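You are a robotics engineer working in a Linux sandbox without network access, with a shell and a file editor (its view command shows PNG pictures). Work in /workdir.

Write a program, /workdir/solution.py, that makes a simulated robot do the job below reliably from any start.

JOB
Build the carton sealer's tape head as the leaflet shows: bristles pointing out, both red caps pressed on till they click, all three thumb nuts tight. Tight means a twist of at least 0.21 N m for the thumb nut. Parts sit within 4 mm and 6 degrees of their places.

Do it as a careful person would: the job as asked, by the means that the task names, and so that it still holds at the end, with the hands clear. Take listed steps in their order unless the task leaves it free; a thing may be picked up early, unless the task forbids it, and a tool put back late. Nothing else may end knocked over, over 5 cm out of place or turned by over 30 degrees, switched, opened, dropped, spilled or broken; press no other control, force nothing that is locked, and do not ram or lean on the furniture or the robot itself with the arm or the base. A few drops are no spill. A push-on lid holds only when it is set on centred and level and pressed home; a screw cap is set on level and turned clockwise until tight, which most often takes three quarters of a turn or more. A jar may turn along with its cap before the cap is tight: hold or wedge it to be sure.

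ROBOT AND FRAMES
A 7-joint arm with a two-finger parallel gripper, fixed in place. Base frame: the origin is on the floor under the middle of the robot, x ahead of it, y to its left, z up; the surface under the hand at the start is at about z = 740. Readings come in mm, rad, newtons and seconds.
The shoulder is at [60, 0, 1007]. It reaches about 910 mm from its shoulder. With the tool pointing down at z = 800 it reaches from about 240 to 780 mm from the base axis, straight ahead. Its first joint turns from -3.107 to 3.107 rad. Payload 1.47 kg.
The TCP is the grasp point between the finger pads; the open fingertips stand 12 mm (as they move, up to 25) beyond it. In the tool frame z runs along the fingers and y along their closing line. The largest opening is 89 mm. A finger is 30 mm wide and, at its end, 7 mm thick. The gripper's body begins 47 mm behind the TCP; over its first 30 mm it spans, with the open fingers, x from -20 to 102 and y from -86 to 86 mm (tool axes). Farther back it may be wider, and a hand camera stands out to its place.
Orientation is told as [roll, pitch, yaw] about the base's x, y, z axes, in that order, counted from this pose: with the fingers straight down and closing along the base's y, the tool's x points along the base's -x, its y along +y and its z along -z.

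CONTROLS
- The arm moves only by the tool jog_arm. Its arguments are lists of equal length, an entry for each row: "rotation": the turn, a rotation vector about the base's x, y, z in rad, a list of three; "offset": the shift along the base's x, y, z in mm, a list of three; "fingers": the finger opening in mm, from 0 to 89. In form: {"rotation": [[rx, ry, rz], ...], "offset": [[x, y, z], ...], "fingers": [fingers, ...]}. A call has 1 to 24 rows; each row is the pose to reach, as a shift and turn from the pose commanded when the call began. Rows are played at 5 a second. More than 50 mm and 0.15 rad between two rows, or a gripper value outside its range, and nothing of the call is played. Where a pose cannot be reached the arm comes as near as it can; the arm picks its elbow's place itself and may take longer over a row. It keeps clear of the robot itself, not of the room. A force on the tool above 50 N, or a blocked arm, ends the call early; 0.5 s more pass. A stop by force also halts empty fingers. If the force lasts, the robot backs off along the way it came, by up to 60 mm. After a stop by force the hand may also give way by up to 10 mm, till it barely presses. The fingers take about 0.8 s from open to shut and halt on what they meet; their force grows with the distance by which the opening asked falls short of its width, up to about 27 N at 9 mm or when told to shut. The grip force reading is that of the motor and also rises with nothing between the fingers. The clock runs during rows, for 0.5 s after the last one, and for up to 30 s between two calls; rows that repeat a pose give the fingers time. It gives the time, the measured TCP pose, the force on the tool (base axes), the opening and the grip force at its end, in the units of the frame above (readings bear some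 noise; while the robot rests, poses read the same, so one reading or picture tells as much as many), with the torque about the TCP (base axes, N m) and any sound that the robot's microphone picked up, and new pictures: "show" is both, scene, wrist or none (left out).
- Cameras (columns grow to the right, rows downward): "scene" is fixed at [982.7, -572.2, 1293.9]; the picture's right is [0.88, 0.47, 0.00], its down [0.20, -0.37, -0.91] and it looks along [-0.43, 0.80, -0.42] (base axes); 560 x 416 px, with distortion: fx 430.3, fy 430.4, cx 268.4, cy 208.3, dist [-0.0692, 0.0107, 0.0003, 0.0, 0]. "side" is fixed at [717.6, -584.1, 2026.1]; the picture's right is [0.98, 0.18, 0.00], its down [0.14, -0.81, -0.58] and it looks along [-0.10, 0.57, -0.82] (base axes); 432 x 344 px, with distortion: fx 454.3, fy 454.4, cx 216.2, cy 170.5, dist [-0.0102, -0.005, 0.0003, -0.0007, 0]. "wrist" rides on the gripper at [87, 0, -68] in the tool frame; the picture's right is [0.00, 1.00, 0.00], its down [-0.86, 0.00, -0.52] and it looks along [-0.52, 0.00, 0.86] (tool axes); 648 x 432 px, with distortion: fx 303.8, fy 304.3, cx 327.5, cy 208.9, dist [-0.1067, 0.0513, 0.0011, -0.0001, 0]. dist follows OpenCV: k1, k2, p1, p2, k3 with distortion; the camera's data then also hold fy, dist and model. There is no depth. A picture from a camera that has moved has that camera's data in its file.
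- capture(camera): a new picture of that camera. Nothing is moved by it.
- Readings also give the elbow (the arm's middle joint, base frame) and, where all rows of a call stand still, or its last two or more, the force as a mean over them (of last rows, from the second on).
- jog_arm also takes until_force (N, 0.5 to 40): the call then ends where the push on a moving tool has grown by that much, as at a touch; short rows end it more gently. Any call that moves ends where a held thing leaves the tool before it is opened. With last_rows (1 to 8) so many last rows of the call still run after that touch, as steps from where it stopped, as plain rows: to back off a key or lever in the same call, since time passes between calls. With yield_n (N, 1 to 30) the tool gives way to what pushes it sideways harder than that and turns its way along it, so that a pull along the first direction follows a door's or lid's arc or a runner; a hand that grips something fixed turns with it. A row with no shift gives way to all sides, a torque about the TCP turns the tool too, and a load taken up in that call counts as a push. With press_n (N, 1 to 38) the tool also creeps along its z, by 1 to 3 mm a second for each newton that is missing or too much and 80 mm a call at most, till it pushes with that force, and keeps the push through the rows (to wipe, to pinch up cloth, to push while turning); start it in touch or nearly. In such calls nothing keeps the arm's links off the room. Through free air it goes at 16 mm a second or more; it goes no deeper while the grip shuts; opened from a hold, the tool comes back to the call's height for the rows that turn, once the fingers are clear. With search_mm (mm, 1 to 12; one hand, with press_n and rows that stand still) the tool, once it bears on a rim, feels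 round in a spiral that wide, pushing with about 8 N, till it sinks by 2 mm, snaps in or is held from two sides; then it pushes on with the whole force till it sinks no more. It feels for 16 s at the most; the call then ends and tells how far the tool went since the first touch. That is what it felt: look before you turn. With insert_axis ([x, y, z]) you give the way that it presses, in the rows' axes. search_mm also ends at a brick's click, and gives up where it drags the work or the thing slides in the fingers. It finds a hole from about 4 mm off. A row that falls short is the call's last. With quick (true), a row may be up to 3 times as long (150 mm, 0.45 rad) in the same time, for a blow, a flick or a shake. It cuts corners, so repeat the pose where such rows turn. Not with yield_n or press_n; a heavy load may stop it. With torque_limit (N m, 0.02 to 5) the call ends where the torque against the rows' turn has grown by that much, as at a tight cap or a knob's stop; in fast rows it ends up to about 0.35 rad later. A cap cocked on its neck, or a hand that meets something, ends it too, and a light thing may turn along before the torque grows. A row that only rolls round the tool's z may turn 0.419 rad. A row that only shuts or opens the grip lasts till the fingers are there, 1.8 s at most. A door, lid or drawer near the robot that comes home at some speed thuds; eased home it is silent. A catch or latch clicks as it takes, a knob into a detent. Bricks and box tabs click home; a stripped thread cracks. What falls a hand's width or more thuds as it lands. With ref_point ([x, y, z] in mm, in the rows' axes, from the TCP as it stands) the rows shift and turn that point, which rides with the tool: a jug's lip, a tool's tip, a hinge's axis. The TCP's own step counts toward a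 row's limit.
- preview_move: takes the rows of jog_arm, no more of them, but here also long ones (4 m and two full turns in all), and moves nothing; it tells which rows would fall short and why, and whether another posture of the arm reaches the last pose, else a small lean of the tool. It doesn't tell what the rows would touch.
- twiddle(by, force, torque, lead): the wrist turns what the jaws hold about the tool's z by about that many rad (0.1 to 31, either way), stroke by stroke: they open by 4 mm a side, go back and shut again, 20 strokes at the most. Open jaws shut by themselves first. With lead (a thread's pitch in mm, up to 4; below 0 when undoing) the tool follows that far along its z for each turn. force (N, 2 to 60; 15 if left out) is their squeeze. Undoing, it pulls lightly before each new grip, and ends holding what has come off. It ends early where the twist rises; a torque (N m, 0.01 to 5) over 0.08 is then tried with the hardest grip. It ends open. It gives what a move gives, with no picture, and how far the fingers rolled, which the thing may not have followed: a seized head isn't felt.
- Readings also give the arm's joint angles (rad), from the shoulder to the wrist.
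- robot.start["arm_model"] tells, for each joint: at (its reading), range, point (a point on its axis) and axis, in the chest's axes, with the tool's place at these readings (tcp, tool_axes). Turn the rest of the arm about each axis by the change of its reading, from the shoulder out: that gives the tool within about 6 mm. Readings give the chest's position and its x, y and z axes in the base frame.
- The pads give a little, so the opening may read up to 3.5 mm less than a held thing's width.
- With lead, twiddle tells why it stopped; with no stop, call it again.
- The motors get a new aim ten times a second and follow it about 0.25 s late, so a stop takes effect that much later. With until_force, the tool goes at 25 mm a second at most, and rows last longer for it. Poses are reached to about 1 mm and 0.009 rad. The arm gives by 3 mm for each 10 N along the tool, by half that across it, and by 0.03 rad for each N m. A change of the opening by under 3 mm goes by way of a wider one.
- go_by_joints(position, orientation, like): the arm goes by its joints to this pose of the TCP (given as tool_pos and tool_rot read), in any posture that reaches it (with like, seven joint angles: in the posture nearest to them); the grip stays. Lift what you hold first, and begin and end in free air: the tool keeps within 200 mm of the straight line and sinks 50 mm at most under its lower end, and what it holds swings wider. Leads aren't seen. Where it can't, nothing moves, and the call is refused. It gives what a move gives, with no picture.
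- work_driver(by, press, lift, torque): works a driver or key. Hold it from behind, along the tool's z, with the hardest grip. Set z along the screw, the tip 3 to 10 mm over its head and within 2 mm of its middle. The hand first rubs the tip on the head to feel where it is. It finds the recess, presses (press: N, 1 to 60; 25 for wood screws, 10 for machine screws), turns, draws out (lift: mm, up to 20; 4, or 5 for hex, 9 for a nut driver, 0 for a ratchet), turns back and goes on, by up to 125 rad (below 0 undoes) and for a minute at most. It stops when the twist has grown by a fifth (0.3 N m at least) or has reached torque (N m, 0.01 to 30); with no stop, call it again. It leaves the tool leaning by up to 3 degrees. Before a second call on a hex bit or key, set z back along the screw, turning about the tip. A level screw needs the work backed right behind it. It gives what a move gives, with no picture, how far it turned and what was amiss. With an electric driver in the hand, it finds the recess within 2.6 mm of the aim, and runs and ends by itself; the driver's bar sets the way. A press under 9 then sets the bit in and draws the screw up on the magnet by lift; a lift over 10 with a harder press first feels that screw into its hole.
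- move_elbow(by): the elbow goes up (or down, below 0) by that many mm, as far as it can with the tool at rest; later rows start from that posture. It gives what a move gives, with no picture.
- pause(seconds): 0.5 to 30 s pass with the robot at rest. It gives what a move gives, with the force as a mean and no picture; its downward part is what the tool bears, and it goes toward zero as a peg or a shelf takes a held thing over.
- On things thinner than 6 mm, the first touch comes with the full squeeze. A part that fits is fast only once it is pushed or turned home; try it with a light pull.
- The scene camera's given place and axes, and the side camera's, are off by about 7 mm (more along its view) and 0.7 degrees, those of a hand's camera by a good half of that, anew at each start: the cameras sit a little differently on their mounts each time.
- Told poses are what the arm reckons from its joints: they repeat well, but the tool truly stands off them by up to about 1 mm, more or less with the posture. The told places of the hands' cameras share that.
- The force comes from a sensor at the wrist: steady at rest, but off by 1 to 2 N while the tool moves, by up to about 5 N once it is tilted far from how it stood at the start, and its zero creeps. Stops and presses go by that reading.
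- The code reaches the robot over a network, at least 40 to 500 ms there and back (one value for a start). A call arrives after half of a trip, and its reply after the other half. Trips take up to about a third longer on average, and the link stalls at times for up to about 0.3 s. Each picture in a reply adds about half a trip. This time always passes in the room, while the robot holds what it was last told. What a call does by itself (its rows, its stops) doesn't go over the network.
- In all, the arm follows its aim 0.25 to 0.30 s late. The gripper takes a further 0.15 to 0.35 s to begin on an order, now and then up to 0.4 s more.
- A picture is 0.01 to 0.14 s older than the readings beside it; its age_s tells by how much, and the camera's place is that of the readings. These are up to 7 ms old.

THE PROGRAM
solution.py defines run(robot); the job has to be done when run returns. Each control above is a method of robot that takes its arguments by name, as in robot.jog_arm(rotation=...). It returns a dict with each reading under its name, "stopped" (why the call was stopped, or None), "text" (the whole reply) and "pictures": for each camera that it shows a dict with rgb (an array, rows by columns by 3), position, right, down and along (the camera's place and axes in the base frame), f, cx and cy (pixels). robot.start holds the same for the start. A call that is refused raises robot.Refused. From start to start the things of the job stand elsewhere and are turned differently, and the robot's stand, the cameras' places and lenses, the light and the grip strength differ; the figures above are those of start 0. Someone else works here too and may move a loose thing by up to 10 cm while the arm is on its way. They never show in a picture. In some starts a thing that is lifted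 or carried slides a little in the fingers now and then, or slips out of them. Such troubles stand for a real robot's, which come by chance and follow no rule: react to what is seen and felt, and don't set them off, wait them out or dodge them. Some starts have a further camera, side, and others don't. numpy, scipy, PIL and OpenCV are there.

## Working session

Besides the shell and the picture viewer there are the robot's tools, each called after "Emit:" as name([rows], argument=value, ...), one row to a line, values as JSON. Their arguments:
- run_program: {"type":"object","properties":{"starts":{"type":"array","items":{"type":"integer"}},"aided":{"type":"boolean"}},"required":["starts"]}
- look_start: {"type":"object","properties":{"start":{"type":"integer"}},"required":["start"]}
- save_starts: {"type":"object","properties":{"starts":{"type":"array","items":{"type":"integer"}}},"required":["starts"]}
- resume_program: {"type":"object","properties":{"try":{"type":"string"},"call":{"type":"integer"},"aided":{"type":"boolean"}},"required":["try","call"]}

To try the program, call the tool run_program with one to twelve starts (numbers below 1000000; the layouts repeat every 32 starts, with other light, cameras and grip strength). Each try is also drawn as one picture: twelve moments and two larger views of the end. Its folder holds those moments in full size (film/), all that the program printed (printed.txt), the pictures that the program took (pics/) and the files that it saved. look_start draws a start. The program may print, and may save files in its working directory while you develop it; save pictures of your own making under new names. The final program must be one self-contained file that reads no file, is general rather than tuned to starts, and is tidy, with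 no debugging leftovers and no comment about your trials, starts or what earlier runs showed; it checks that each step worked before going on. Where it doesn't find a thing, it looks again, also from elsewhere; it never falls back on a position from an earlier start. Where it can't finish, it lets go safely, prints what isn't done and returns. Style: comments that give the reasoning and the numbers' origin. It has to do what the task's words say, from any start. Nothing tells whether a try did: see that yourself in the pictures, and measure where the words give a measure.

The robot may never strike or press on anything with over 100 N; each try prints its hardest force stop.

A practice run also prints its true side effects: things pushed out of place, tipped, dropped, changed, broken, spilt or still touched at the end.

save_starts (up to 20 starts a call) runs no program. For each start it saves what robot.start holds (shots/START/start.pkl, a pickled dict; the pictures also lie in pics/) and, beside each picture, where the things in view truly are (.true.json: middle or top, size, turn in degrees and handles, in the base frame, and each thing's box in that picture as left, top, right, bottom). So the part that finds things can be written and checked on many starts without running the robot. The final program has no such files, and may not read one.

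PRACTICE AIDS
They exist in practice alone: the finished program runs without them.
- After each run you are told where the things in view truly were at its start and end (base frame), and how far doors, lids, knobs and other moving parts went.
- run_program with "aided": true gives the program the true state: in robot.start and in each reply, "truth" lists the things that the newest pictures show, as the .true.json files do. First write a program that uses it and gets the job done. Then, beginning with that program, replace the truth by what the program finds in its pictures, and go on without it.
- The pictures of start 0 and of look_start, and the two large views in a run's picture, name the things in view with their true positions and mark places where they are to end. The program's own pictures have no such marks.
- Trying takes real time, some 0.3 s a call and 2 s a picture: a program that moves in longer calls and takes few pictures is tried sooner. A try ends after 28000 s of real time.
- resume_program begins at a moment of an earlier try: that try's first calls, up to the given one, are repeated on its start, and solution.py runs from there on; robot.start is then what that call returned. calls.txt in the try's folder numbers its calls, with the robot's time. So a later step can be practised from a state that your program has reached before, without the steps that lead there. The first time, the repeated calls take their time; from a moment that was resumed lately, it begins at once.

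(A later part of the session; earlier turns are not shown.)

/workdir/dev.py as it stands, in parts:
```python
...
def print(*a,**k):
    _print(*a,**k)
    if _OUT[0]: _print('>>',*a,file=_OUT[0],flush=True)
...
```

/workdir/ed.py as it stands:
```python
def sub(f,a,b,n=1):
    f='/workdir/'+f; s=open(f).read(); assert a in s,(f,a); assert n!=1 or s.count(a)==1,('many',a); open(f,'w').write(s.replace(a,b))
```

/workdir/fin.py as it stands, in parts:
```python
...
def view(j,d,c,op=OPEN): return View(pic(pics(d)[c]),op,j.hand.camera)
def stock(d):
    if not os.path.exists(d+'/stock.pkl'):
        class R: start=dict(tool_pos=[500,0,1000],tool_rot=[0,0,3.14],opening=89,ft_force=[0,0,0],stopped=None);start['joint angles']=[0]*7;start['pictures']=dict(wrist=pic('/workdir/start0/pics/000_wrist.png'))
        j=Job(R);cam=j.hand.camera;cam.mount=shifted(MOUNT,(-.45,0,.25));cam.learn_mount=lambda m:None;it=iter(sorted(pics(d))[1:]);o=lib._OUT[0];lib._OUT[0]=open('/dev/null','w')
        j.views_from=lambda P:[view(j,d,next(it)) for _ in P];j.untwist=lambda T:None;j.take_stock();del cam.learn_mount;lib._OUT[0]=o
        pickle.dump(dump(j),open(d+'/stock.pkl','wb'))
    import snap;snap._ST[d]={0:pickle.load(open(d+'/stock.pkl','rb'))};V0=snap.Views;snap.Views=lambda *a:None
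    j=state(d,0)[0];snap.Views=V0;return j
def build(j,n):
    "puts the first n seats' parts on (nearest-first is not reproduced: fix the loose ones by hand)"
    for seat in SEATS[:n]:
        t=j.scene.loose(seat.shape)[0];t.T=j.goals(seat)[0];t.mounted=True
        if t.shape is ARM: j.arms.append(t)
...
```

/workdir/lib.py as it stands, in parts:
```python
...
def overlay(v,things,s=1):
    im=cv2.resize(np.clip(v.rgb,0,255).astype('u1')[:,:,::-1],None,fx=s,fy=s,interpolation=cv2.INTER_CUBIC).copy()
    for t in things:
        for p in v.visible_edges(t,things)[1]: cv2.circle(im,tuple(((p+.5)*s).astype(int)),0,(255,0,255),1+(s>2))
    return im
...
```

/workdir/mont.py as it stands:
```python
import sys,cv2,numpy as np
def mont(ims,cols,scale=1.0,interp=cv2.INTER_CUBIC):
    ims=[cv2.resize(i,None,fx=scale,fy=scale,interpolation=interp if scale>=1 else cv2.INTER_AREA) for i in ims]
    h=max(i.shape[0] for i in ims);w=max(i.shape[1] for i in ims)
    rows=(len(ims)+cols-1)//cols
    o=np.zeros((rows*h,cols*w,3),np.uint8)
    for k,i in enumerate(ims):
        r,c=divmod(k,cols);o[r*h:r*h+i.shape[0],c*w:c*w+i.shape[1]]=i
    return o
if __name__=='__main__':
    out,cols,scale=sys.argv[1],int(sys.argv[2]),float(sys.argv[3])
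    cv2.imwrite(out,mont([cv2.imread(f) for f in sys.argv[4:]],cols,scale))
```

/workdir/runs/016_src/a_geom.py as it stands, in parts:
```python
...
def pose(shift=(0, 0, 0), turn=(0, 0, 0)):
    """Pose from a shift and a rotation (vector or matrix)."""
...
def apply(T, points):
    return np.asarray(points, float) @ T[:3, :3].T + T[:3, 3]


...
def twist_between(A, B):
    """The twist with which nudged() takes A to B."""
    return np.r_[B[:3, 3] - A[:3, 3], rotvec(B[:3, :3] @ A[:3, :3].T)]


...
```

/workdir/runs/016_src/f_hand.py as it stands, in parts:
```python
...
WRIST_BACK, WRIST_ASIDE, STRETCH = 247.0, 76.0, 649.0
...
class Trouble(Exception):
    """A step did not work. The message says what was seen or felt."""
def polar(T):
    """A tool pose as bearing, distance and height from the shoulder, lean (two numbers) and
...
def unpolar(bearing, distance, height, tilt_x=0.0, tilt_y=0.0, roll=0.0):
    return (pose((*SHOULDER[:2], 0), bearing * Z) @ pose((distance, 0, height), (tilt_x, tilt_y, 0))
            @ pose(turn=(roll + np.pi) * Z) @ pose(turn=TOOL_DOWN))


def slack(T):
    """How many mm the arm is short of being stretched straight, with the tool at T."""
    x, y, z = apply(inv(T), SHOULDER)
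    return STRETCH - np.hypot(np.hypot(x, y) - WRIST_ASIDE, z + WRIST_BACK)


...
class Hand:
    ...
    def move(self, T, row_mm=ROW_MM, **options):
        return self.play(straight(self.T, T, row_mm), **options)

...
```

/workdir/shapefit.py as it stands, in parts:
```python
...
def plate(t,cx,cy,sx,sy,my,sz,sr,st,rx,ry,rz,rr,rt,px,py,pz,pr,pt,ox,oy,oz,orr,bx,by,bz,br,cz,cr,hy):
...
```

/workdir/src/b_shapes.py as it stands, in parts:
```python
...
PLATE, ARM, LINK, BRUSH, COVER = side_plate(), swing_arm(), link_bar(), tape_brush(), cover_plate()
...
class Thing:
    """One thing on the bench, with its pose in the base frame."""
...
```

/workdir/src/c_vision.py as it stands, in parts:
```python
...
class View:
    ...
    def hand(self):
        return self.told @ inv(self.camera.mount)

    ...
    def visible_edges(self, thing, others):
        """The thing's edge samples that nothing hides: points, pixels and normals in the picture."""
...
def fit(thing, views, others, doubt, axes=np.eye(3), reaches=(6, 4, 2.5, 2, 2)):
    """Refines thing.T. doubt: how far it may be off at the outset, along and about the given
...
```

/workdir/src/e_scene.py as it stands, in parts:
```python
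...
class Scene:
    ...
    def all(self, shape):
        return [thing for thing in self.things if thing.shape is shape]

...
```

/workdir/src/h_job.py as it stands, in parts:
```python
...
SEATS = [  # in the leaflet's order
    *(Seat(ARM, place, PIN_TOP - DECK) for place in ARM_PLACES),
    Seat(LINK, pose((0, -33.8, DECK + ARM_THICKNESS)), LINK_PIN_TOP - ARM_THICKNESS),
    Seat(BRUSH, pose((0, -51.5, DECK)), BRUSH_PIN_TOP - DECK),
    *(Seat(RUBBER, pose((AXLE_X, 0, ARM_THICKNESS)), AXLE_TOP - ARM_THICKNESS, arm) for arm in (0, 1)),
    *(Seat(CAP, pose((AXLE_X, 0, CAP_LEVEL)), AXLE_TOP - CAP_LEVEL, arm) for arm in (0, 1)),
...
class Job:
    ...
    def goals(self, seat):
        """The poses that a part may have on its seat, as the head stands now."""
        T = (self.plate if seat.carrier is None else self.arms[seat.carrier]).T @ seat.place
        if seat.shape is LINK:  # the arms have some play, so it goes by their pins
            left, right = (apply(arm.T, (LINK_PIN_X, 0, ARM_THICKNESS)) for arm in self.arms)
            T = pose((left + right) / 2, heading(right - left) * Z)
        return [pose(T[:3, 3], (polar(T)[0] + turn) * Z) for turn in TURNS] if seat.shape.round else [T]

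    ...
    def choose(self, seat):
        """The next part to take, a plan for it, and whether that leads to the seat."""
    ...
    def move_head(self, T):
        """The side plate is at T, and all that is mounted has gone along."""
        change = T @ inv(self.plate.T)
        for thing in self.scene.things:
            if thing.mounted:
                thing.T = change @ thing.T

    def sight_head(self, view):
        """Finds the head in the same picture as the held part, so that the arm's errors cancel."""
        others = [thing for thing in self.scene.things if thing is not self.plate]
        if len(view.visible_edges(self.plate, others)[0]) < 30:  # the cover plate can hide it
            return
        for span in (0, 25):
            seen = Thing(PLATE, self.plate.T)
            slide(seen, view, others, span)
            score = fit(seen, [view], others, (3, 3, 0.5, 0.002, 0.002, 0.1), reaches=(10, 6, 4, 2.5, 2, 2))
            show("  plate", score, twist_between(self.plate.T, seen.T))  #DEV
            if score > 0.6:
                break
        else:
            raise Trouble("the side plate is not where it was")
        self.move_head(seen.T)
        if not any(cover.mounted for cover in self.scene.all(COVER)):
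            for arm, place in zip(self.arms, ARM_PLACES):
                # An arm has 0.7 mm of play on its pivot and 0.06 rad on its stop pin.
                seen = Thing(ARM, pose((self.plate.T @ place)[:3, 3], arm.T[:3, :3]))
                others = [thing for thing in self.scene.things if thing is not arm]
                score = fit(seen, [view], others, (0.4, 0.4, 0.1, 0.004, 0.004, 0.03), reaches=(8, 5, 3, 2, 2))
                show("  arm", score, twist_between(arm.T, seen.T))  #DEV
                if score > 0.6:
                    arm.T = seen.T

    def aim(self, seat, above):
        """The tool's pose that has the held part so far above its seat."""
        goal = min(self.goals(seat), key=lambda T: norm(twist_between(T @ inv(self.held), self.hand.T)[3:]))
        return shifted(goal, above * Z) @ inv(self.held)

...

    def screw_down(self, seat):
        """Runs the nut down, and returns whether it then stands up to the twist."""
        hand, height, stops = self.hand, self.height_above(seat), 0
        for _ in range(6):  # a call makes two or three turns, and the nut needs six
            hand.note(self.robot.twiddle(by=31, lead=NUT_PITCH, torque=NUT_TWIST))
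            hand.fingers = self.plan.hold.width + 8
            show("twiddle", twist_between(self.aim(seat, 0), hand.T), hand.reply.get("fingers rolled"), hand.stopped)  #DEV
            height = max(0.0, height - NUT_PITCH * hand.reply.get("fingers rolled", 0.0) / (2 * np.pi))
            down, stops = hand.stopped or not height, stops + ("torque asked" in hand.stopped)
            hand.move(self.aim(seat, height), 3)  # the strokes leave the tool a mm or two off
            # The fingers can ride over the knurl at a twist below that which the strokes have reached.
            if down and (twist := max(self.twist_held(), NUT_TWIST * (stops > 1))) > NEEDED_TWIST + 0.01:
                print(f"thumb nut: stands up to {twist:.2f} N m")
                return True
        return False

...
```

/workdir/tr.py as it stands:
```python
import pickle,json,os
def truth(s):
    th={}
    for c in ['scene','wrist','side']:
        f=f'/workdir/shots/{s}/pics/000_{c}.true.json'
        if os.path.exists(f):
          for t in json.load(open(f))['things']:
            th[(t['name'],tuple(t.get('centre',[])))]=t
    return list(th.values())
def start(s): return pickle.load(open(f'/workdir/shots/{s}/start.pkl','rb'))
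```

```bash
cd /workdir; export OMP_NUM_THREADS=1 OPENBLAS_NUM_THREADS=1; cat src/c_vision.py
```

```text
# ----------------------------------------------------------------------------------------
# The hand, in the tool frame.
# ----------------------------------------------------------------------------------------

OPEN = 89.0
CAMERA_PLACE = (87, 0, -68)  # roughly, from the data sheet; it looks back at the fingertips


def tip_z(opening):
    """How far the fingertips stand beyond the TCP: they swing on 55 mm links, which gives
    the data sheet's 12 mm when open and 25 mm at most."""
    return 11.6 - 42.0 + np.sqrt(55.0 ** 2 - (35.5 - (OPEN - opening) / 2) ** 2)


@functools.lru_cache(maxsize=None)
def finger_solids(opening):
    """Each finger: a pad 7 mm thick with a narrower rib behind it that runs up into the
    linkage. Rows: half width, distance out from the pad's face, height above the tip."""
    pad = [(15.5, 0, 0), (15.5, 7.3, 0), (15.5, 0, 39), (15.5, 7.3, 39)]
    rib = [(15.5, 7.3, 1), (7.5, 13.5, 6), (7.5, 32, 58), (7.5, 42, 88), (15, 17, 46), (15, 4, 46), (15, 4, 88)]
    tip = tip_z(opening)
    return [Block([(x * half, side * (opening / 2 + out), tip - up) for half, out, up in rows for x in (-1, 1)])
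            for rows in (pad, rib) for side in (-1, 1)]


# Behind the fingers, from the data sheet and the scene camera's pictures: the gripper's body,
# the camera on its stalk, the tab opposite, and the wrist.
BODY = [Block([(x * wide, y * 52, z) for wide, z in ((20, -47), (40, -150)) for x in (-1, 1) for y in (-1, 1)]),
        box(30, 112, -16, 16, -135, -64), box(-60, -30, -8, 8, -128, -86), box(-46, 46, -46, 46, -295, -150)]
PALM = box(-20, 22, -56, 56, -77, -45)  # the body's front, 2 mm too large: it can show at a picture's foot


# ----------------------------------------------------------------------------------------
# Pictures. Only the wrist camera resolves the half millimetre that the fits need.
# ----------------------------------------------------------------------------------------

MAT_TINT = np.array([0.76, 1.0, 0.87])  # colour of the bench's mat beside neutral grey


class View:
    """One wrist picture. T: the camera's true pose. hand: the tool's."""

    def __init__(self, picture, opening, camera):
        self.rgb = np.asarray(picture["rgb"], np.float32)
        self.size = np.array(self.rgb.shape[1::-1])
        self.focal = np.array([picture["f"], picture.get("fy", picture["f"])])
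        self.centre = np.array([picture["cx"], picture["cy"]])
        self.dist = np.asarray(picture.get("dist", np.zeros(5)), float)
        axes = np.array([picture["right"], picture["down"], picture["along"]]).T
        self.told = pose(picture["position"], Rotation.from_matrix(axes).as_matrix())
        self.fingers, self.camera = finger_solids(round(opening)) + [PALM], camera

    @property
    def T(self):
        return self.told @ self.camera.error

    @property
    def hand(self):
        return self.told @ inv(self.camera.mount)

    def project(self, points):
        """Pixels of base-frame points; those far outside the picture stay far outside."""
        local = apply(inv(self.T), points)
        xy = local[..., :2] / np.maximum(local[..., 2:], 1.0)
        xy /= np.maximum(np.linalg.norm(xy, axis=-1, keepdims=True) / 20, 1)
        r2 = np.minimum((xy ** 2).sum(-1, keepdims=True), 2.0)
        k1, k2, p1, p2, k3 = self.dist
        skew = 2 * xy @ np.array([[p2], [p1]])
        return (xy * (1 + r2 * (k1 + r2 * (k2 + r2 * k3)) + skew) + r2 * [p2, p1]) * self.focal + self.centre

    def inside(self, pixels, margin):
        return ((pixels > margin) & (pixels < self.size - 1 - margin)).all(-1)

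    def shows(self, points):
        return self.inside(self.project(points), 0).any()

    def sample(self, image, points):
        """What an image of this view's size holds at an array of base-frame points."""
        return cv2.remap(image, self.project(points).astype(np.float32), None, cv2.INTER_LINEAR)

    def silhouette(self, solids, T, grow=0):
        mask = np.zeros(self.rgb.shape[:2], np.uint8)
        for solid in solids:
            fill_hull(mask, self.project(apply(T, solid.hull)), 1)
        return grown(mask, grow) > 0

    def colours(self):
        """The colour class of each pixel. The mat sets the white balance and the brightness."""
        rgb = cv2.GaussianBlur(self.rgb, (0, 0), 0.8) * self.camera.balance.astype(np.float32)
        hue, saturation, value = cv2.split(cv2.cvtColor(rgb, cv2.COLOR_RGB2HSV))
        red, green, blue = cv2.split(rgb + 2)
        mat = (green > 1.12 * red) & (green > 0.95 * blue) & (hue > 85)
        value = value / (np.median(value[mat]) if mat.mean() > 0.03 else self.camera.mat_level)
        return np.select(
            [(saturation > 0.42) & (hue > 195) & (hue < 250) & (value > 0.2),
             (saturation > 0.55) & ((hue < 6) | (hue > 330)) & (value > 0.25),
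             (saturation > 0.62) & (hue < 20) & (value > 0.25),
             (saturation > 0.62) & (hue > 34) & (hue < 85) & (value > 0.2),
             (saturation > 0.30) & (hue > 42) & (hue < 85) & (value > 0.35),
             (saturation > 0.28) & (hue > 15) & (hue <= 42) & (value > 0.35),
             (saturation > 0.30) & ((hue <= 15) | (hue > 330)) & (value > 0.6),
             mat & (value > 0.5),
             value < 0.68],
            [BLUE, RED, ORANGE, YELLOW, YELLOW, WOOD, RED, MAT, BLACK], PALE).astype(np.uint8)

    def colours_past_fingers(self):
        return np.where(self.silhouette(self.fingers, self.hand, self.camera.finger_margin), UNSEEN, self.colours)

    def visible_edges(self, thing, others):
        """The thing's edge samples that nothing hides: points, pixels and normals in the picture."""
        eye = self.T[:3, 3]
        own_eye = apply(inv(thing.T), eye)
        solids = thing.shape.solids
        edges = np.vstack([thing.shape.edges] + [s.contour(own_eye) for s in solids if isinstance(s, Cylinder)])
        points, ahead = apply(thing.T, edges[:, :3]), apply(thing.T, edges[:, :3] + 0.1 * edges[:, 3:])
        # An edge seen end-on gives fewer samples, or they would all vote for the same few pixels.
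        broadside = np.linalg.norm(np.cross(edges[:, 3:], unit(edges[:, :3] - own_eye)), axis=1)
        keep = np.diff(np.cumsum(np.minimum(2 * broadside, 1)).astype(int), prepend=0) > 0
        keep &= self.inside(self.project(points), 6)
        screens = [(solids, thing.T, -0.15), (self.fingers, self.hand, 0.8)]
        screens += [(other.shape.solids, other.T, 0.7) for other in others if may_hide(other, thing, eye)]
        for screen, T, grow in screens:
            keep[keep] = ~hidden_by(screen, T, eye, points[keep], grow)
        pixels = self.project(points[keep])
        return points[keep], pixels, unit(self.project(ahead[keep]) - pixels)[:, ::-1] * [1, -1]

    def stray_edges(self, things, colours):
        """An image of the edges that border on some colours and belong to none of the things. Each
        is a vector at twice its angle, so that it counts the same whichever side is the brighter."""
        smooth = cv2.GaussianBlur(self.rgb, (0, 0), 0.7)
        doubled = ((np.gradient(smooth, axis=0) - 1j * np.gradient(smooth, axis=1)) ** 2).sum(2)
        slope = np.sqrt(np.abs(doubled))
        known = np.zeros(slope.shape, np.uint8)
        for thing in things:
            known[tuple(self.visible_edges(thing, things)[1].round().astype(int).T[::-1])] = 1
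        busy = [self.silhouette(t.shape.solids, t.T, 2) for t in things if t.shape is LEAFLET]
        busy += [self.silhouette([s for s in t.shape.solids if s.colour is None], t.T, 1) for t in things]
        stray = grown(np.isin(self.colours_past_fingers(), colours), 1) > np.any([grown(known, 2), *busy], axis=0)
        doubled *= stray * np.sqrt(np.clip(slope - 2, 0, 20)) / (slope ** 2 + 1e-6)
        return np.dstack([doubled.real, doubled.imag]).astype(np.float32)

    def find_edges(self, pixels, normals, reach):
        """For each sample, the offset along its normal to the likeliest colour step within
        reach, and how steep that step is (levels per pixel)."""
        offsets = np.arange(-reach - 1.5, reach + 1.51, 0.5)
        across = pixels[:, None] + offsets[:, None] * normals[:, None]
        along = (normals[:, ::-1] * [1, -1])[:, None]
        profile = sum(cv2.remap(self.rgb, (across + k * along).astype(np.float32), None, cv2.INTER_CUBIC,
                                borderMode=cv2.BORDER_REPLICATE) for k in (-1, 0, 1)) / 3
        slope = np.linalg.norm(profile[:, 4:] - profile[:, :-4], axis=2) / 2
        before, here, after = slope[:, :-2], slope[:, 1:-1], slope[:, 2:]
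        offsets = offsets[3:-3]
        merit = ((here >= before) & (here > after)) * np.sqrt(here) * np.exp(-(offsets / reach) ** 2)
        best = np.arange(len(pixels)), merit.argmax(1)
        a, b, c, found = before[best], here[best], after[best], merit[best] > 0
        return offsets[best[1]] + found * 0.25 * (a - c) / np.minimum(a - 2 * b + c, -1e-6), found * b


class Camera:
    """What is learnt about the wrist camera. mount: its told pose in the tool frame. error: its
    true pose in the frame of the told one."""

    def __init__(self):
        self.mount, self.error = pose(CAMERA_PLACE), pose()
        self.finger_margin = 20  # px: 6 mm of error in the mount, seen from 90 mm
        self.balance, self.mat_level = np.ones(3), 100.0

    def learn_mount(self, mounts):
        """Averages some readings of the mount, each of which is rounded by up to 1 mm."""
        self.mount = nudged(mounts[0], np.mean([twist_between(mounts[0], mount) for mount in mounts], axis=0))

    def learn_colours(self, views):
        pixels = np.vstack([cv2.blur(view.rgb, (5, 5))[::4, ::4].reshape(-1, 3) for view in views])
        red, green, blue = pixels.T
        mat = np.median(pixels[(2 * green > 1.15 * (red + blue)) & (green > 1.05 * red) & (green > 40)], axis=0)
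        self.balance, self.mat_level = MAT_TINT * mat[1] / mat, mat[1]


def fill_hull(image, pixels, value):
    cv2.fillConvexPoly(image, cv2.convexHull(np.round(pixels * 8).astype(np.int32)), value, shift=3)


def grown(mask, by):
    return cv2.dilate(mask.astype(np.uint8), cv2.getStructuringElement(cv2.MORPH_ELLIPSE, (2 * by + 1,) * 2))


def may_hide(screen, thing, eye):
    """Whether the spheres round two things overlap as the eye sees them."""
    a, b = screen.middle - eye, thing.middle - eye
    spread = sum(np.arcsin(min(1, t.shape.radius / norm(d))) for t, d in ((screen, a), (thing, b)))
    return screen is not thing and np.arccos(np.clip(unit(a) @ unit(b), -1, 1)) < spread


# ----------------------------------------------------------------------------------------
# Fine poses: a model's edges are pulled onto the picture's edges by least squares.
# ----------------------------------------------------------------------------------------

FEW_EDGES = 25    # fewer samples than this can fit by chance
EDGE_NOISE = 1.0  # px; five times one sample's scatter, as neighbouring samples err together


def edge_equations(view, thing, others, reach):
    """Weighted offsets of the edges in one view, their derivatives by the thing's twist, and
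    for each sample whether a clear edge lies within a pixel of it."""
    points, pixels, normals = view.visible_edges(thing, others)
    if len(points) < 4:
        return np.zeros((0, 6)), np.zeros(0), np.zeros(0, bool)
    offset, slope = view.find_edges(pixels, normals, reach)
    weight = np.sqrt((slope > 3) * np.minimum(slope / 15, 1) / (1 + (4 * offset / reach) ** 2)) / EDGE_NOISE
    by_shift = np.stack([((view.project(points + 0.01 * e) - pixels) * normals).sum(1) / 0.01 for e in np.eye(3)], 1)
    jacobian = np.c_[by_shift, np.cross(points - thing.T[:3, 3], by_shift)]
    return jacobian * weight[:, None], offset * weight, (slope > 3) & (np.abs(offset) < 1)


def fit(thing, views, others, doubt, axes=np.eye(3), reaches=(6, 4, 2.5, 2, 2)):
    """Refines thing.T. doubt: how far it may be off at the outset, along and about the given
    axes. Returns the share of the edge samples that were found."""
    first, turn = thing.T, np.kron(np.eye(2), axes)
    prior = turn @ np.diag(1 / np.square(doubt)) @ turn.T
    found = np.zeros(0)
    for reach in reaches if views else ():
        equations = [edge_equations(view, thing, others, reach) for view in views]
        J, offsets, found = (np.concatenate(rows) for rows in zip(*equations))
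        step = np.linalg.solve(J.T @ J + prior, J.T @ offsets - prior @ twist_between(first, thing.T))
        thing.T = nudged(thing.T, step)
    return found.sum() / max(len(found), FEW_EDGES)


def locate(thing, views, others, doubt, **options):
    """As fit(), but the link bar is tried at several places along its length, since its long
    edges give no pull that way."""
    first, results = thing.T, []
    for shift in (0, -5, 5, -10, 10, -15, 15) if thing.shape is LINK else (0,):
        thing.T = first @ pose(shift * X)
        score = fit(thing, views, others, doubt, **options)
        results.append((score - 0.003 * abs(shift), score, thing.T))
    _, score, thing.T = max(results, key=lambda result: result[0])
    return score


def slide(thing, view, others, span, axes=(X, Y), toll=0.0):
    """Shifts the thing by up to span along two axes to where its edges meet the most contrast.
    That brings it within the few pixels from which fit() finds its way. toll: the share of
    contrast that each mm of shift has to gain."""
    points, _, normals = view.visible_edges(thing, others)
    if len(points) < 4:
        return
    step = 2.5 * norm(thing.middle - view.T[:3, 3]) / view.focal[0]  # 2.5 px
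    steps = step * np.arange(-int(span / step), int(span / step) + 1)
    shifts = (steps[:, None, None] * axes[0] + steps[None, :, None] * axes[1]).reshape(-1, 3)
    every = 1 + len(points) // 300
    pixels, normals = view.project(points[::every] + shifts[:, None]).astype(np.float32), normals[::every]
    smooth = cv2.GaussianBlur(view.rgb, (0, 0), 1.0)
    ahead, behind = (cv2.remap(smooth, pixels + np.float32(k * normals), None, cv2.INTER_LINEAR,
                               borderMode=cv2.BORDER_REPLICATE) for k in (1.5, -1.5))
    contrast = np.sqrt(np.minimum(np.linalg.norm(ahead - behind, axis=2), 40)).mean(1)
    thing.T = shifted(thing.T, shifts[(contrast * (1 - toll * np.linalg.norm(shifts, axis=1))).argmax()])


def calibrate(camera, plate, views):
    """Finds the camera's error from views all round the side plate: once it is allowed for,
    they all show the plate in one place, flat on the bench. Returns whether they then do."""
    sightings = {}
    for view in views:
        best = 0.7
        for height in (0, -10, 10, -20, 20):  # the mount errs most along the view
            seen = Thing(PLATE, shifted(plate.T, height * Z))
            slide(seen, view, [], 26)  # twice the mount's error across, at three times its stated size
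            score = fit(seen, [view], [], (10, 10, 10, 0.015, 0.015, 0.05), reaches=(12, 10, 8, 6, 4, 3, 2, 2, 2))
            if score > best:
                best, sightings[view] = score, inv(view.T) @ seen.T
    if len(sightings) < 3:
        return False
    level = pose((*plate.T[:2, 3], BENCH), heading(plate.T[:, 0]) * Z)
    # A sighting scatters by 0.4 mm and 1.5 mrad from 200 mm away, and more from farther off.
    scatter = np.outer([norm(seen[:3, 3]) / 200 for seen in sightings.values()], [0.4] * 3 + [0.0015] * 3)
    stated = np.array([4, 4, 10] + [0.007] * 3)  # the mount's error by the data sheet

    def misfits(x):
        plate.T, camera.error = nudged(level, np.r_[x[:2], 0, 0, 0, x[2]]), pose(x[3:6], x[6:])
        return np.array([twist_between(plate.T, view.T @ seen) for view, seen in sightings.items()]) / scatter

    result = least_squares(lambda x: np.r_[misfits(x).ravel(), x[3:] / stated], np.zeros(9),
                           x_scale="jac", loss="soft_l1")
    camera.finger_margin = 4
    return (np.abs(misfits(result.x)[:, :3]).max(1) < 3).sum() > 0.7 * len(views)
```

```bash
cd /workdir; cat runs/016_start83/printed.txt; grep -n -E "twiddle" runs/016_start83/calls.txt | tr '\n' ';'; tail -130 runs/016_start83/calls.txt | awk '{printf "%s:%s:%s ", $1,$2,substr($4,1,3)}'
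```

```text
black spacer: stopped in row 9: the held thing left the tool; the commanded pose is now the measured one
black spacer: stopped in row 8: the held thing left the tool; the commanded pose is now the measured one
thumb nut: stands up to 0.30 N m
thumb nut: stands up to 0.24 N m
thumb nut: stands up to 0.29 N m
thumb nut: the side plate is not where it was
thumb nut: stands up to 0.26 N m
The tape head is built: each part was seen on its seat, the caps are pressed on, the nuts are tight.
316:316 992.0 s twiddle;318:318 1056.6 s twiddle;320:320 1095.0 s twiddle;339:339 1192.7 s twiddle;341:341 1257.7 s twiddle;343:343 1307.9 s twiddle;372:372 1415.7 s twiddle;374:374 1479.4 s twiddle;376:376 1515.4 s twiddle;398:398 1578.2 s twiddle;277:836.9:cap 278:838.4:jog 279:843.6:jog 280:843.6:cap 281:845.2:jog 282:845.4:cap 283:847.9:jog 284:852.2:jog 285:853.5:jog 286:854.9:jog 287:854.9:cap 288:869.5:jog 289:869.6:cap 290:882.0:jog 291:883.2:jog 292:883.3:cap 293:884.8:jog 294:890.9:jog 295:892.4:jog 296:892.6:cap 297:894.5:jog 298:894.6:cap 299:896.9:jog 300:899.3:jog 301:901.0:jog 302:902.4:jog 303:902.4:cap 304:908.7:jog 305:908.8:cap 306:915.3:jog 307:917.3:jog 308:917.3:cap 309:918.8:jog 310:922.8:jog 311:922.9:cap 312:924.3:jog 313:924.4:cap 314:926.8:jog 315:928.0:jog 316:992.0:twi 317:993.6:jog 318:1056.6:twi 319:1057.7:jog 320:1095.0:twi 321:1096.1:jog 322:1097.5:jog 323:1098.5:jog 324:1100.1:jog 325:1101.5:jog 326:1101.6:cap 327:1107.2:jog 328:1107.2:cap 329:1113.7:jog 330:1115.7:jog 331:1115.7:cap 332:1117.2:jog 333:1121.8:jog 334:1121.9:cap 335:1123.6:jog 336:1123.7:cap 337:1126.1:jog 338:1127.3:jog 339:1192.7:twi 340:1194.3:jog 341:1257.7:twi 342:1258.7:jog 343:1307.9:twi 344:1309.1:jog 345:1310.3:jog 346:1311.4:jog 347:1312.5:jog 348:1313.5:jog 349:1314.5:jog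 350:1315.5:jog 351:1316.6:jog 352:1318.0:jog 353:1319.4:jog 354:1319.5:cap 355:1326.5:jog 356:1326.5:cap 357:1332.0:jog 358:1333.8:jog 359:1333.8:cap 360:1335.3:jog 361:1340.9:jog 362:1340.9:cap 363:1342.3:jog 364:1342.4:cap 365:1344.5:jog 366:1345.3:jog 367:1345.4:cap 368:1346.4:jog 369:1346.5:cap 370:1348.9:jog 371:1350.1:jog 372:1415.7:twi 373:1417.2:jog 374:1479.4:twi 375:1481.0:jog 376:1515.4:twi 377:1516.6:jog 378:1518.1:jog 379:1519.1:jog 380:1520.1:jog 381:1521.1:jog 382:1522.3:jog 383:1523.7:jog 384:1523.8:cap 385:1525.4:jog 386:1527.8:jog 387:1527.9:cap 388:1529.7:jog 389:1529.8:cap 390:1531.5:jog 391:1531.6:cap 392:1540.3:jog 393:1540.4:cap 394:1548.3:jog 395:1550.2:jog 396:1550.3:cap 397:1551.6:jog 398:1578.2:twi 399:1579.2:jog 400:1580.6:jog 401:1581.6:jog 402:1582.8:jog 403:1584.3:jog 404:1584.3:cap 405:1585.7:jog 406:1587.2:jog 
```

```bash
cd /workdir; export OMP_NUM_THREADS=1 OPENBLAS_NUM_THREADS=1; cat snap.py lib.py | head -80; cat ov.py | head -30
```

```text
"""SRC=runs/NNN_src snap.py rundir [lastcall]: replays and stores the job's state before each picture in rundir/states.pkl
   state(rundir, call) -> (job, {call: view}) with the current src"""
from replay import *
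import lib,copy
SH={s.name:s for g in INVENTORY for s in g}
def dump(j):
    S=j.scene;ix=lambda t:S.things.index(t) if t in S.things else None
    return dict(things=[(t.shape.name,t.T.copy(),t.mounted) for t in S.things],fallen=[s.name for s in S.fallen],maps=np.packbits([S.top,S.mat,S.wood]),
        plate=ix(j.plate),arms=[ix(a) for a in j.arms],load=ix(j.load),held=j.held,plan=j.plan and (tuple(j.plan.hold),j.plan.upright,j.plan.pick,j.plan.put,j.plan.goal,j.plan.opening),cam=dict(j.hand.camera.__dict__),T=j.hand.T,opening=j.hand.opening)
class Views:
    def __init__(s,d,cam):
        import pv;s.F=pv.files(d);s.L=pickle.load(open(d+'/log.pkl','rb'));s.cam=cam
    def __getitem__(s,c):
        op=[l[2]['opening'] for l in s.L[:c+1] if isinstance(l[2],dict) and 'opening' in l[2]][-1]
        return View(dict(s.L[c][2]['pictures']['wrist'],rgb=cv2.imread(s.F[c])[:,:,::-1].copy()),op,s.cam)
_ST={}
def states(d):
    if d not in _ST: _ST[d]=pickle.load(open(d+'/states.pkl','rb'))
    return _ST[d]
def state(d,call):
    st=states(d)[call]
    class R: start=dict(tool_pos=[500,0,1000],tool_rot=[0,0,3.14],opening=st['opening'],ft_force=[0,0,0],stopped=None);start['joint angles']=[0]*7;start['pictures']=dict(wrist=pic('/workdir/start0/pics/000_wrist.png'))
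    j=Job(R);S=j.scene
    for n,T,m in st['things']: S.things.append(Thing(SH[n],T));S.things[-1].mounted=m
    S.fallen={SH[n] for n in st['fallen']};S.top,S.mat,S.wood=np.unpackbits(st['maps'])[:3*S.top.size].reshape(3,*S.top.shape)>0
    g=lambda i:None if i is None else S.things[i]
    j.plate,j.arms,j.load,j.held=g(st['plate']),[g(i) for i in st['arms']],g(st['load']),st['held']
    p=st['plan'];j.plan=p and Plan(Hold(*p[0]),p[1],p[2],p[5]);p and setattr(j.plan,'goal',p[4]);j.hand.camera.__dict__.update(st['cam'] if 'error' in st['cam'] else dict(st['cam'],mount=MOUNT,error=inv(MOUNT)@st['cam']['mount']));j.hand.T=st['T']
    return j,Views(d,j.hand.camera)
if __name__=='__main__':
    d=sys.argv[1];f=Fake(d,stop=int(sys.argv[2])+1 if len(sys.argv)>2 else None);J=[];O={}
    old=lib.Job.__init__
    def init(s,r): old(s,r);J.append(s)
    lib.Job.__init__=init;ol=lib.Hand.look
    def look(s): v=ol(s);O[f.i]=dump(J[0]);return v
    lib.Hand.look=look;lib._OUT[0]=open('/dev/null','w')
    try: lib._run(f)
    except Exception as e: print(d,'end',repr(e))
    pickle.dump(O,open(d+'/states.pkl','wb'))
import glob,json,pickle,sys,time,os
for _f in sorted(glob.glob('/workdir/'+os.environ.get('SRC','src')+'/[a-y]_*.py')): exec(compile(open(_f).read(),_f,'exec'))
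from mont import mont
from tr import truth
np.set_printoptions(precision=2,suppress=True,linewidth=170)
def pic(f):
    p=json.load(open(f.replace('.png','.json')));p['rgb']=cv2.imread(f)[:,:,::-1].copy();return p
PAL=np.array([(128,0,128),(60,110,60),(220,220,220),(0,0,0),(0,220,255),(0,120,255),(0,0,200),(255,80,0),(90,140,180)],'u1')
def overlay(v,things,s=1):
    im=cv2.resize(np.clip(v.rgb,0,255).astype('u1')[:,:,::-1],None,fx=s,fy=s,interpolation=cv2.INTER_CUBIC).copy()
    for t in things:
        for p in v.visible_edges(t,things)[1]: cv2.circle(im,tuple(((p+.5)*s).astype(int)),0,(255,0,255),1+(s>2))
    return im
TN={'tape head side plate':PLATE,'black spacer':SPACER,'white guide roller':GUIDE,'knurled brass roller':BRASS,'yellow swing arm':ARM,'orange rubber roller':RUBBER,'black link bar':LINK,'blue tape brush':BRUSH,'cover plate':COVER,'red retaining cap':CAP}
def overlay2(v,t,things,s=4,pad=25,gain=1.5):
    P,px,n=v.visible_edges(t,things);off,sl=v.find_edges(px,n,2) if len(px) else ([],[])
    q=v.project(apply(t.T,t.shape.hull));lo=np.maximum(q.min(0)-pad,0).astype(int);hi=(q.max(0)+pad).astype(int)
    im=cv2.resize(np.clip(v.rgb[lo[1]:hi[1],lo[0]:hi[0]]*gain,0,255).astype('u1')[:,:,::-1],None,fx=s,fy=s,interpolation=cv2.INTER_CUBIC).copy()
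    for p,o,k in zip(px,off,sl): cv2.circle(im,tuple(((p-lo+.5)*s).astype(int)),1,(0,255,0) if k>3 and abs(o)<1 else (0,0,255) if k>3 else (0,255,255),-1)
    return im

MOUNT = pose((87, 0, -68), unit(np.array([[0, 1, 0], [-0.856, 0, -0.517], [-0.517, 0, 0.856]])).T)
"""ov.py cols [x0,y0,x1,y1,scale] rundir call... : wrist pictures with the model (state after the picture)"""
from snap import *
O=[];crop=(0,0,648,432,1)
for a in sys.argv[2:]:
    if a.startswith('runs'): d=a;ks=sorted(states(d))
    elif ',' in a: crop=eval(a)
    else:
        c=int(a);j,V=state(d,c);v=V[c];j2=state(d,ks[min(ks.index(c)+1,len(ks)-1)])[0]
        if j2.load: j=j2
        if j.load: j.load.T=v.hand@j.held
        v.rgb*=1.3;s=crop[4];im=overlay(v,j.scene.things,s)[crop[1]*s:crop[3]*s,crop[0]*s:crop[2]*s].copy()
        O.append(cv2.putText(im,a,(3,15),0,.5,(255,255,0)))
cv2.imwrite('/tmp/a.png',mont(O,int(sys.argv[1])))
```

```bash
cd /workdir; export OMP_NUM_THREADS=1 OPENBLAS_NUM_THREADS=1; cat > /tmp/t83.py <<'E'
import sys; sys.path.insert(0,'/workdir')
from fin import *
d='runs/016_start83'
j=stock(d)
build(j,15)
O=[]
cover=j.scene.all(COVER)[0]
for c in (311,313,326,334,336,354,362,364,384):
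    v=view(j,d,c,35)
    others=[t for t in j.scene.things if t is not j.plate]
    n=len(v.visible_edges(j.plate,others)[0])
    seen=Thing(PLATE,j.plate.T);s=fit(seen,[v],others,(3,3,.5,.002,.002,.1),reaches=(10,6,4,2.5,2,2))
    others=[t for t in j.scene.things if t is not cover]
    sc=Thing(COVER,cover.T);s2=fit(sc,[v],others,(3,3,.5,.002,.002,.1),reaches=(10,6,4,2.5,2,2))
    print(c,n,round(s,2),twist_between(j.plate.T,seen.T),len(v.visible_edges(cover,others)[0]),round(s2,2),twist_between(cover.T,sc.T))
    if c in (326,384): O.append(overlay(v,[seen]+[t for t in j.scene.things if t is not j.plate],1))
cv2.imwrite('/tmp/a.png',mont(O,2))
E
python3 /tmp/t83.py
```

```text
311 137 0.93 [-0.13 -0.38  0.08 -0.   -0.   -0.  ] 392 0.82 [-0.54 -0.69  0.39  0.    0.   -0.  ]
313 130 0.8 [ 0.11 -0.11  0.16 -0.   -0.   -0.  ] 350 0.88 [-0.35 -0.48  0.53  0.   -0.   -0.  ]
326 135 0.83 [ 0.18 -0.08  0.1  -0.   -0.    0.  ] 460 0.97 [-0.15 -0.17  0.57 -0.   -0.    0.  ]
334 166 0.93 [ 0.34  0.23 -0.19 -0.   -0.    0.  ] 446 0.83 [-0.46  0.24 -0.08 -0.   -0.    0.  ]
336 154 0.81 [ 0.    0.44 -0.28  0.    0.    0.  ] 428 0.87 [-0.63  0.27  0.08 -0.   -0.    0.  ]
354 176 0.91 [ 0.28  0.16  0.35 -0.   -0.    0.  ] 244 0.95 [-0.47  0.12  0.35  0.    0.   -0.  ]
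362 150 0.74 [ 0.27 -0.04  0.07 -0.   -0.   -0.  ] 524 0.89 [-0.23 -0.24  0.18 -0.    0.    0.  ]
364 152 0.61 [ 0.23 -0.01 -0.12 -0.   -0.   -0.  ] 506 0.92 [-0.24 -0.14  0.21 -0.    0.    0.  ]
384 56 0.68 [ 0.01  0.14  0.12 -0.   -0.   -0.  ] 441 0.96 [-0.31 -0.09  0.08 -0.    0.    0.  ]
```

View /tmp/a.png

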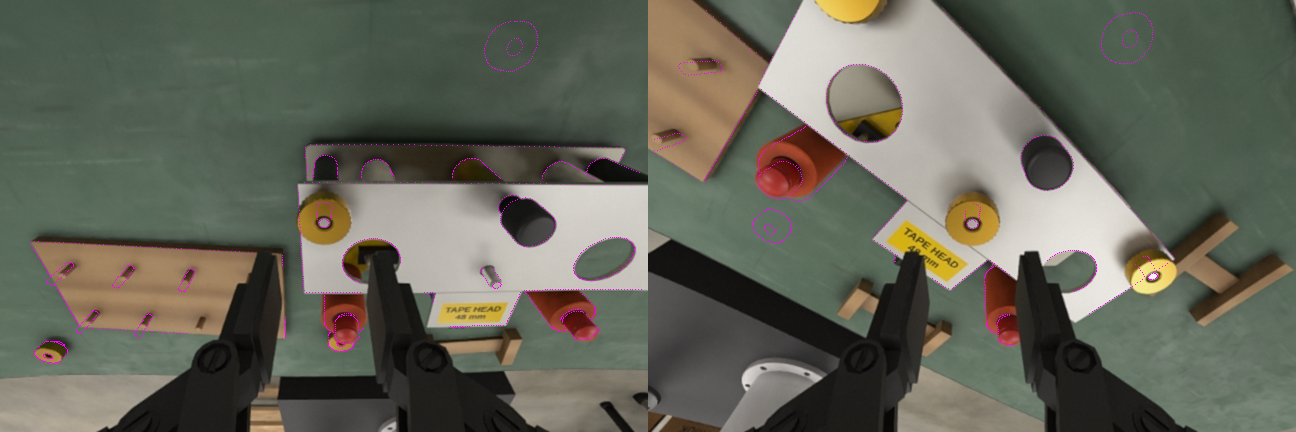

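```bash
cd /workdir; export OMP_NUM_THREADS=1 OPENBLAS_NUM_THREADS=1; cat > /tmp/e.py <<'E'
import sys; sys.path.insert(0,'/workdir')
from ed import sub
f='src/h_job.py'
sub(f,'''        others = [thing for thing in self.scene.things if thing is not self.plate]
        if len(view.visible_edges(self.plate, others)[0]) < 30:  # the cover plate can hide it
            return
        for span in (0, 25):
''','''        others = [thing for thing in self.scene.things if thing is not self.plate]
        covers = [cover for cover in self.scene.all(COVER) if cover.mounted]
        if len(view.visible_edges(self.plate, others)[0]) < 30:  # the cover plate can hide it
            return
        for span in (0, 25):
''')
sub(f,'''            if score > 0.6:
                break
        else:
            raise Trouble("the side plate is not where it was")
        self.move_head(seen.T)
        if not any(cover.mounted for cover in self.scene.all(COVER)):
''','''            if score > 0.6:
                break
            if any(fit(cover, [view], others, (0.1, 0.1, 0.1, 0.001, 0.001, 0.001)) > 0.7 for cover in covers):
                return  # it lies in the shade of the cover plate, which has stayed where it was
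        else:
            raise Trouble("the side plate is not where it was")
        self.move_head(seen.T)
        if not covers:
''')
sub(f,'''    def screw_down(self, seat):
''','''    def round_nut(self, seat, height):
        """The tool's pose, at its present roll, round a nut that is so far above its seat. The
        strokes need a few mm of slack in the arm, for which the tool leans at the end of its reach."""
        spot, roll = self.plan.hold.spot, polar(self.hand.T)[5]
        place, back = polar(self.goals(seat)[0] @ pose(spot + height * Z))[:3], pose(-apply(self.held, spot)[2] * Z)
        outward = max(0, 10 - slack(unpolar(*place) @ back)) / WRIST_BACK
        return unpolar(*place, 0, -outward, roll) @ back

    def screw_down(self, seat):
''')
sub(f,'''            hand.move(self.aim(seat, height), 3)  # the strokes''','''            hand.move(self.round_nut(seat, height), 3)  # the strokes''')
E
python3 /tmp/e.py
cat > /tmp/t.py <<'E'
import sys; sys.path.insert(0,'/workdir')
from fin import *
d='runs/016_start108'
j=stock(d);build(j,15)
for seat in SEATS[15:]:
    j.hand.T=unpolar(.3,500,900,roll=1.0)
    thing,plan,fs=j.choose(seat);j.plan=plan;j.held=plan.held;j.hand.T=plan.put
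    print(fs,polar(plan.put),slack(plan.put),apply(j.held,plan.hold.spot))
    for roll in (0,1.2):
        j.hand.T=plan.put@pose(turn=roll*Z)
        A,B=j.aim(seat,2),j.round_nut(seat,2)
        print('  ',polar(A),slack(A),polar(B),slack(B),twist_between(j.hand.T,B))
E
python3 /tmp/t.py
```

```text
True [  0.63 501.01 844.81   0.    -0.     0.  ] 215.60954311341806 [-0.   -0.   20.81]
   [  0.63 501.01 846.81   0.    -0.     0.  ] 215.2137106987093 [  0.63 501.01 846.81   0.    -0.    -0.  ] 215.21371474406345 [-0. -0.  2. -0. -0. -0.]
   [  0.63 501.01 846.81  -0.    -0.    -1.31] 215.21371369704877 [  0.63 501.01 846.81   0.    -0.    -1.2 ] 215.2137147440634 [-0. -0.  2. -0. -0.  0.]
True [  0.68 719.11 844.83  -0.    -0.04  -0.  ] 11.387145106200933 [-0.87 -0.   20.81]
   [  0.68 719.11 846.83  -0.    -0.04  -0.  ] 11.129102630237412 [  0.68 718.31 846.8   -0.    -0.04  -0.  ] 11.116820050948263 [-0.63 -0.51  1.96 -0.    0.   -0.  ]
   [  0.68 719.14 846.83  -0.04  -0.01  -1.31] 2.8497546708803156 [  0.68 718.31 846.8   -0.    -0.04  -1.2 ] 11.116820050948036 [-0.63 -0.51  1.96 -0.    0.   -0.  ]
True [  0.58 617.88 844.81   0.    -0.     0.26] 100.52269074218827 [-0.   -0.   20.81]
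   [  0.58 617.88 846.81   0.    -0.     0.26] 100.20986211839397 [  0.58 617.88 846.81   0.    -0.     0.26] 100.20986605637313 [-0. -0.  2. -0. -0. -0.]
   [  0.58 617.88 846.81  -0.    -0.    -1.05] 100.20986401792527 [  0.58 617.88 846.81   0.    -0.    -0.94] 100.20986605637279 [-0. -0.  2. -0. -0. -0.]
```

```bash
cd /workdir; for d in runs/01[1345]_start*; do awk -v d=$d '/== thumb/{n=1} n&&/SLID/{print d, $0}' $d/log.txt 2>/dev/null; done | cut -c1-170 | head -40
```

```text
runs/013_start6 628   SLID 0.84 [-1.8 0.1 0.5 1 96 15]
runs/013_start6 640   SLID 0.84 [-0.3 -0.2 1.4 -3 79 17]
runs/015_start69 399   SLID 1.00 [-1.4 0.2 3.4 -11 -49 -3]
```

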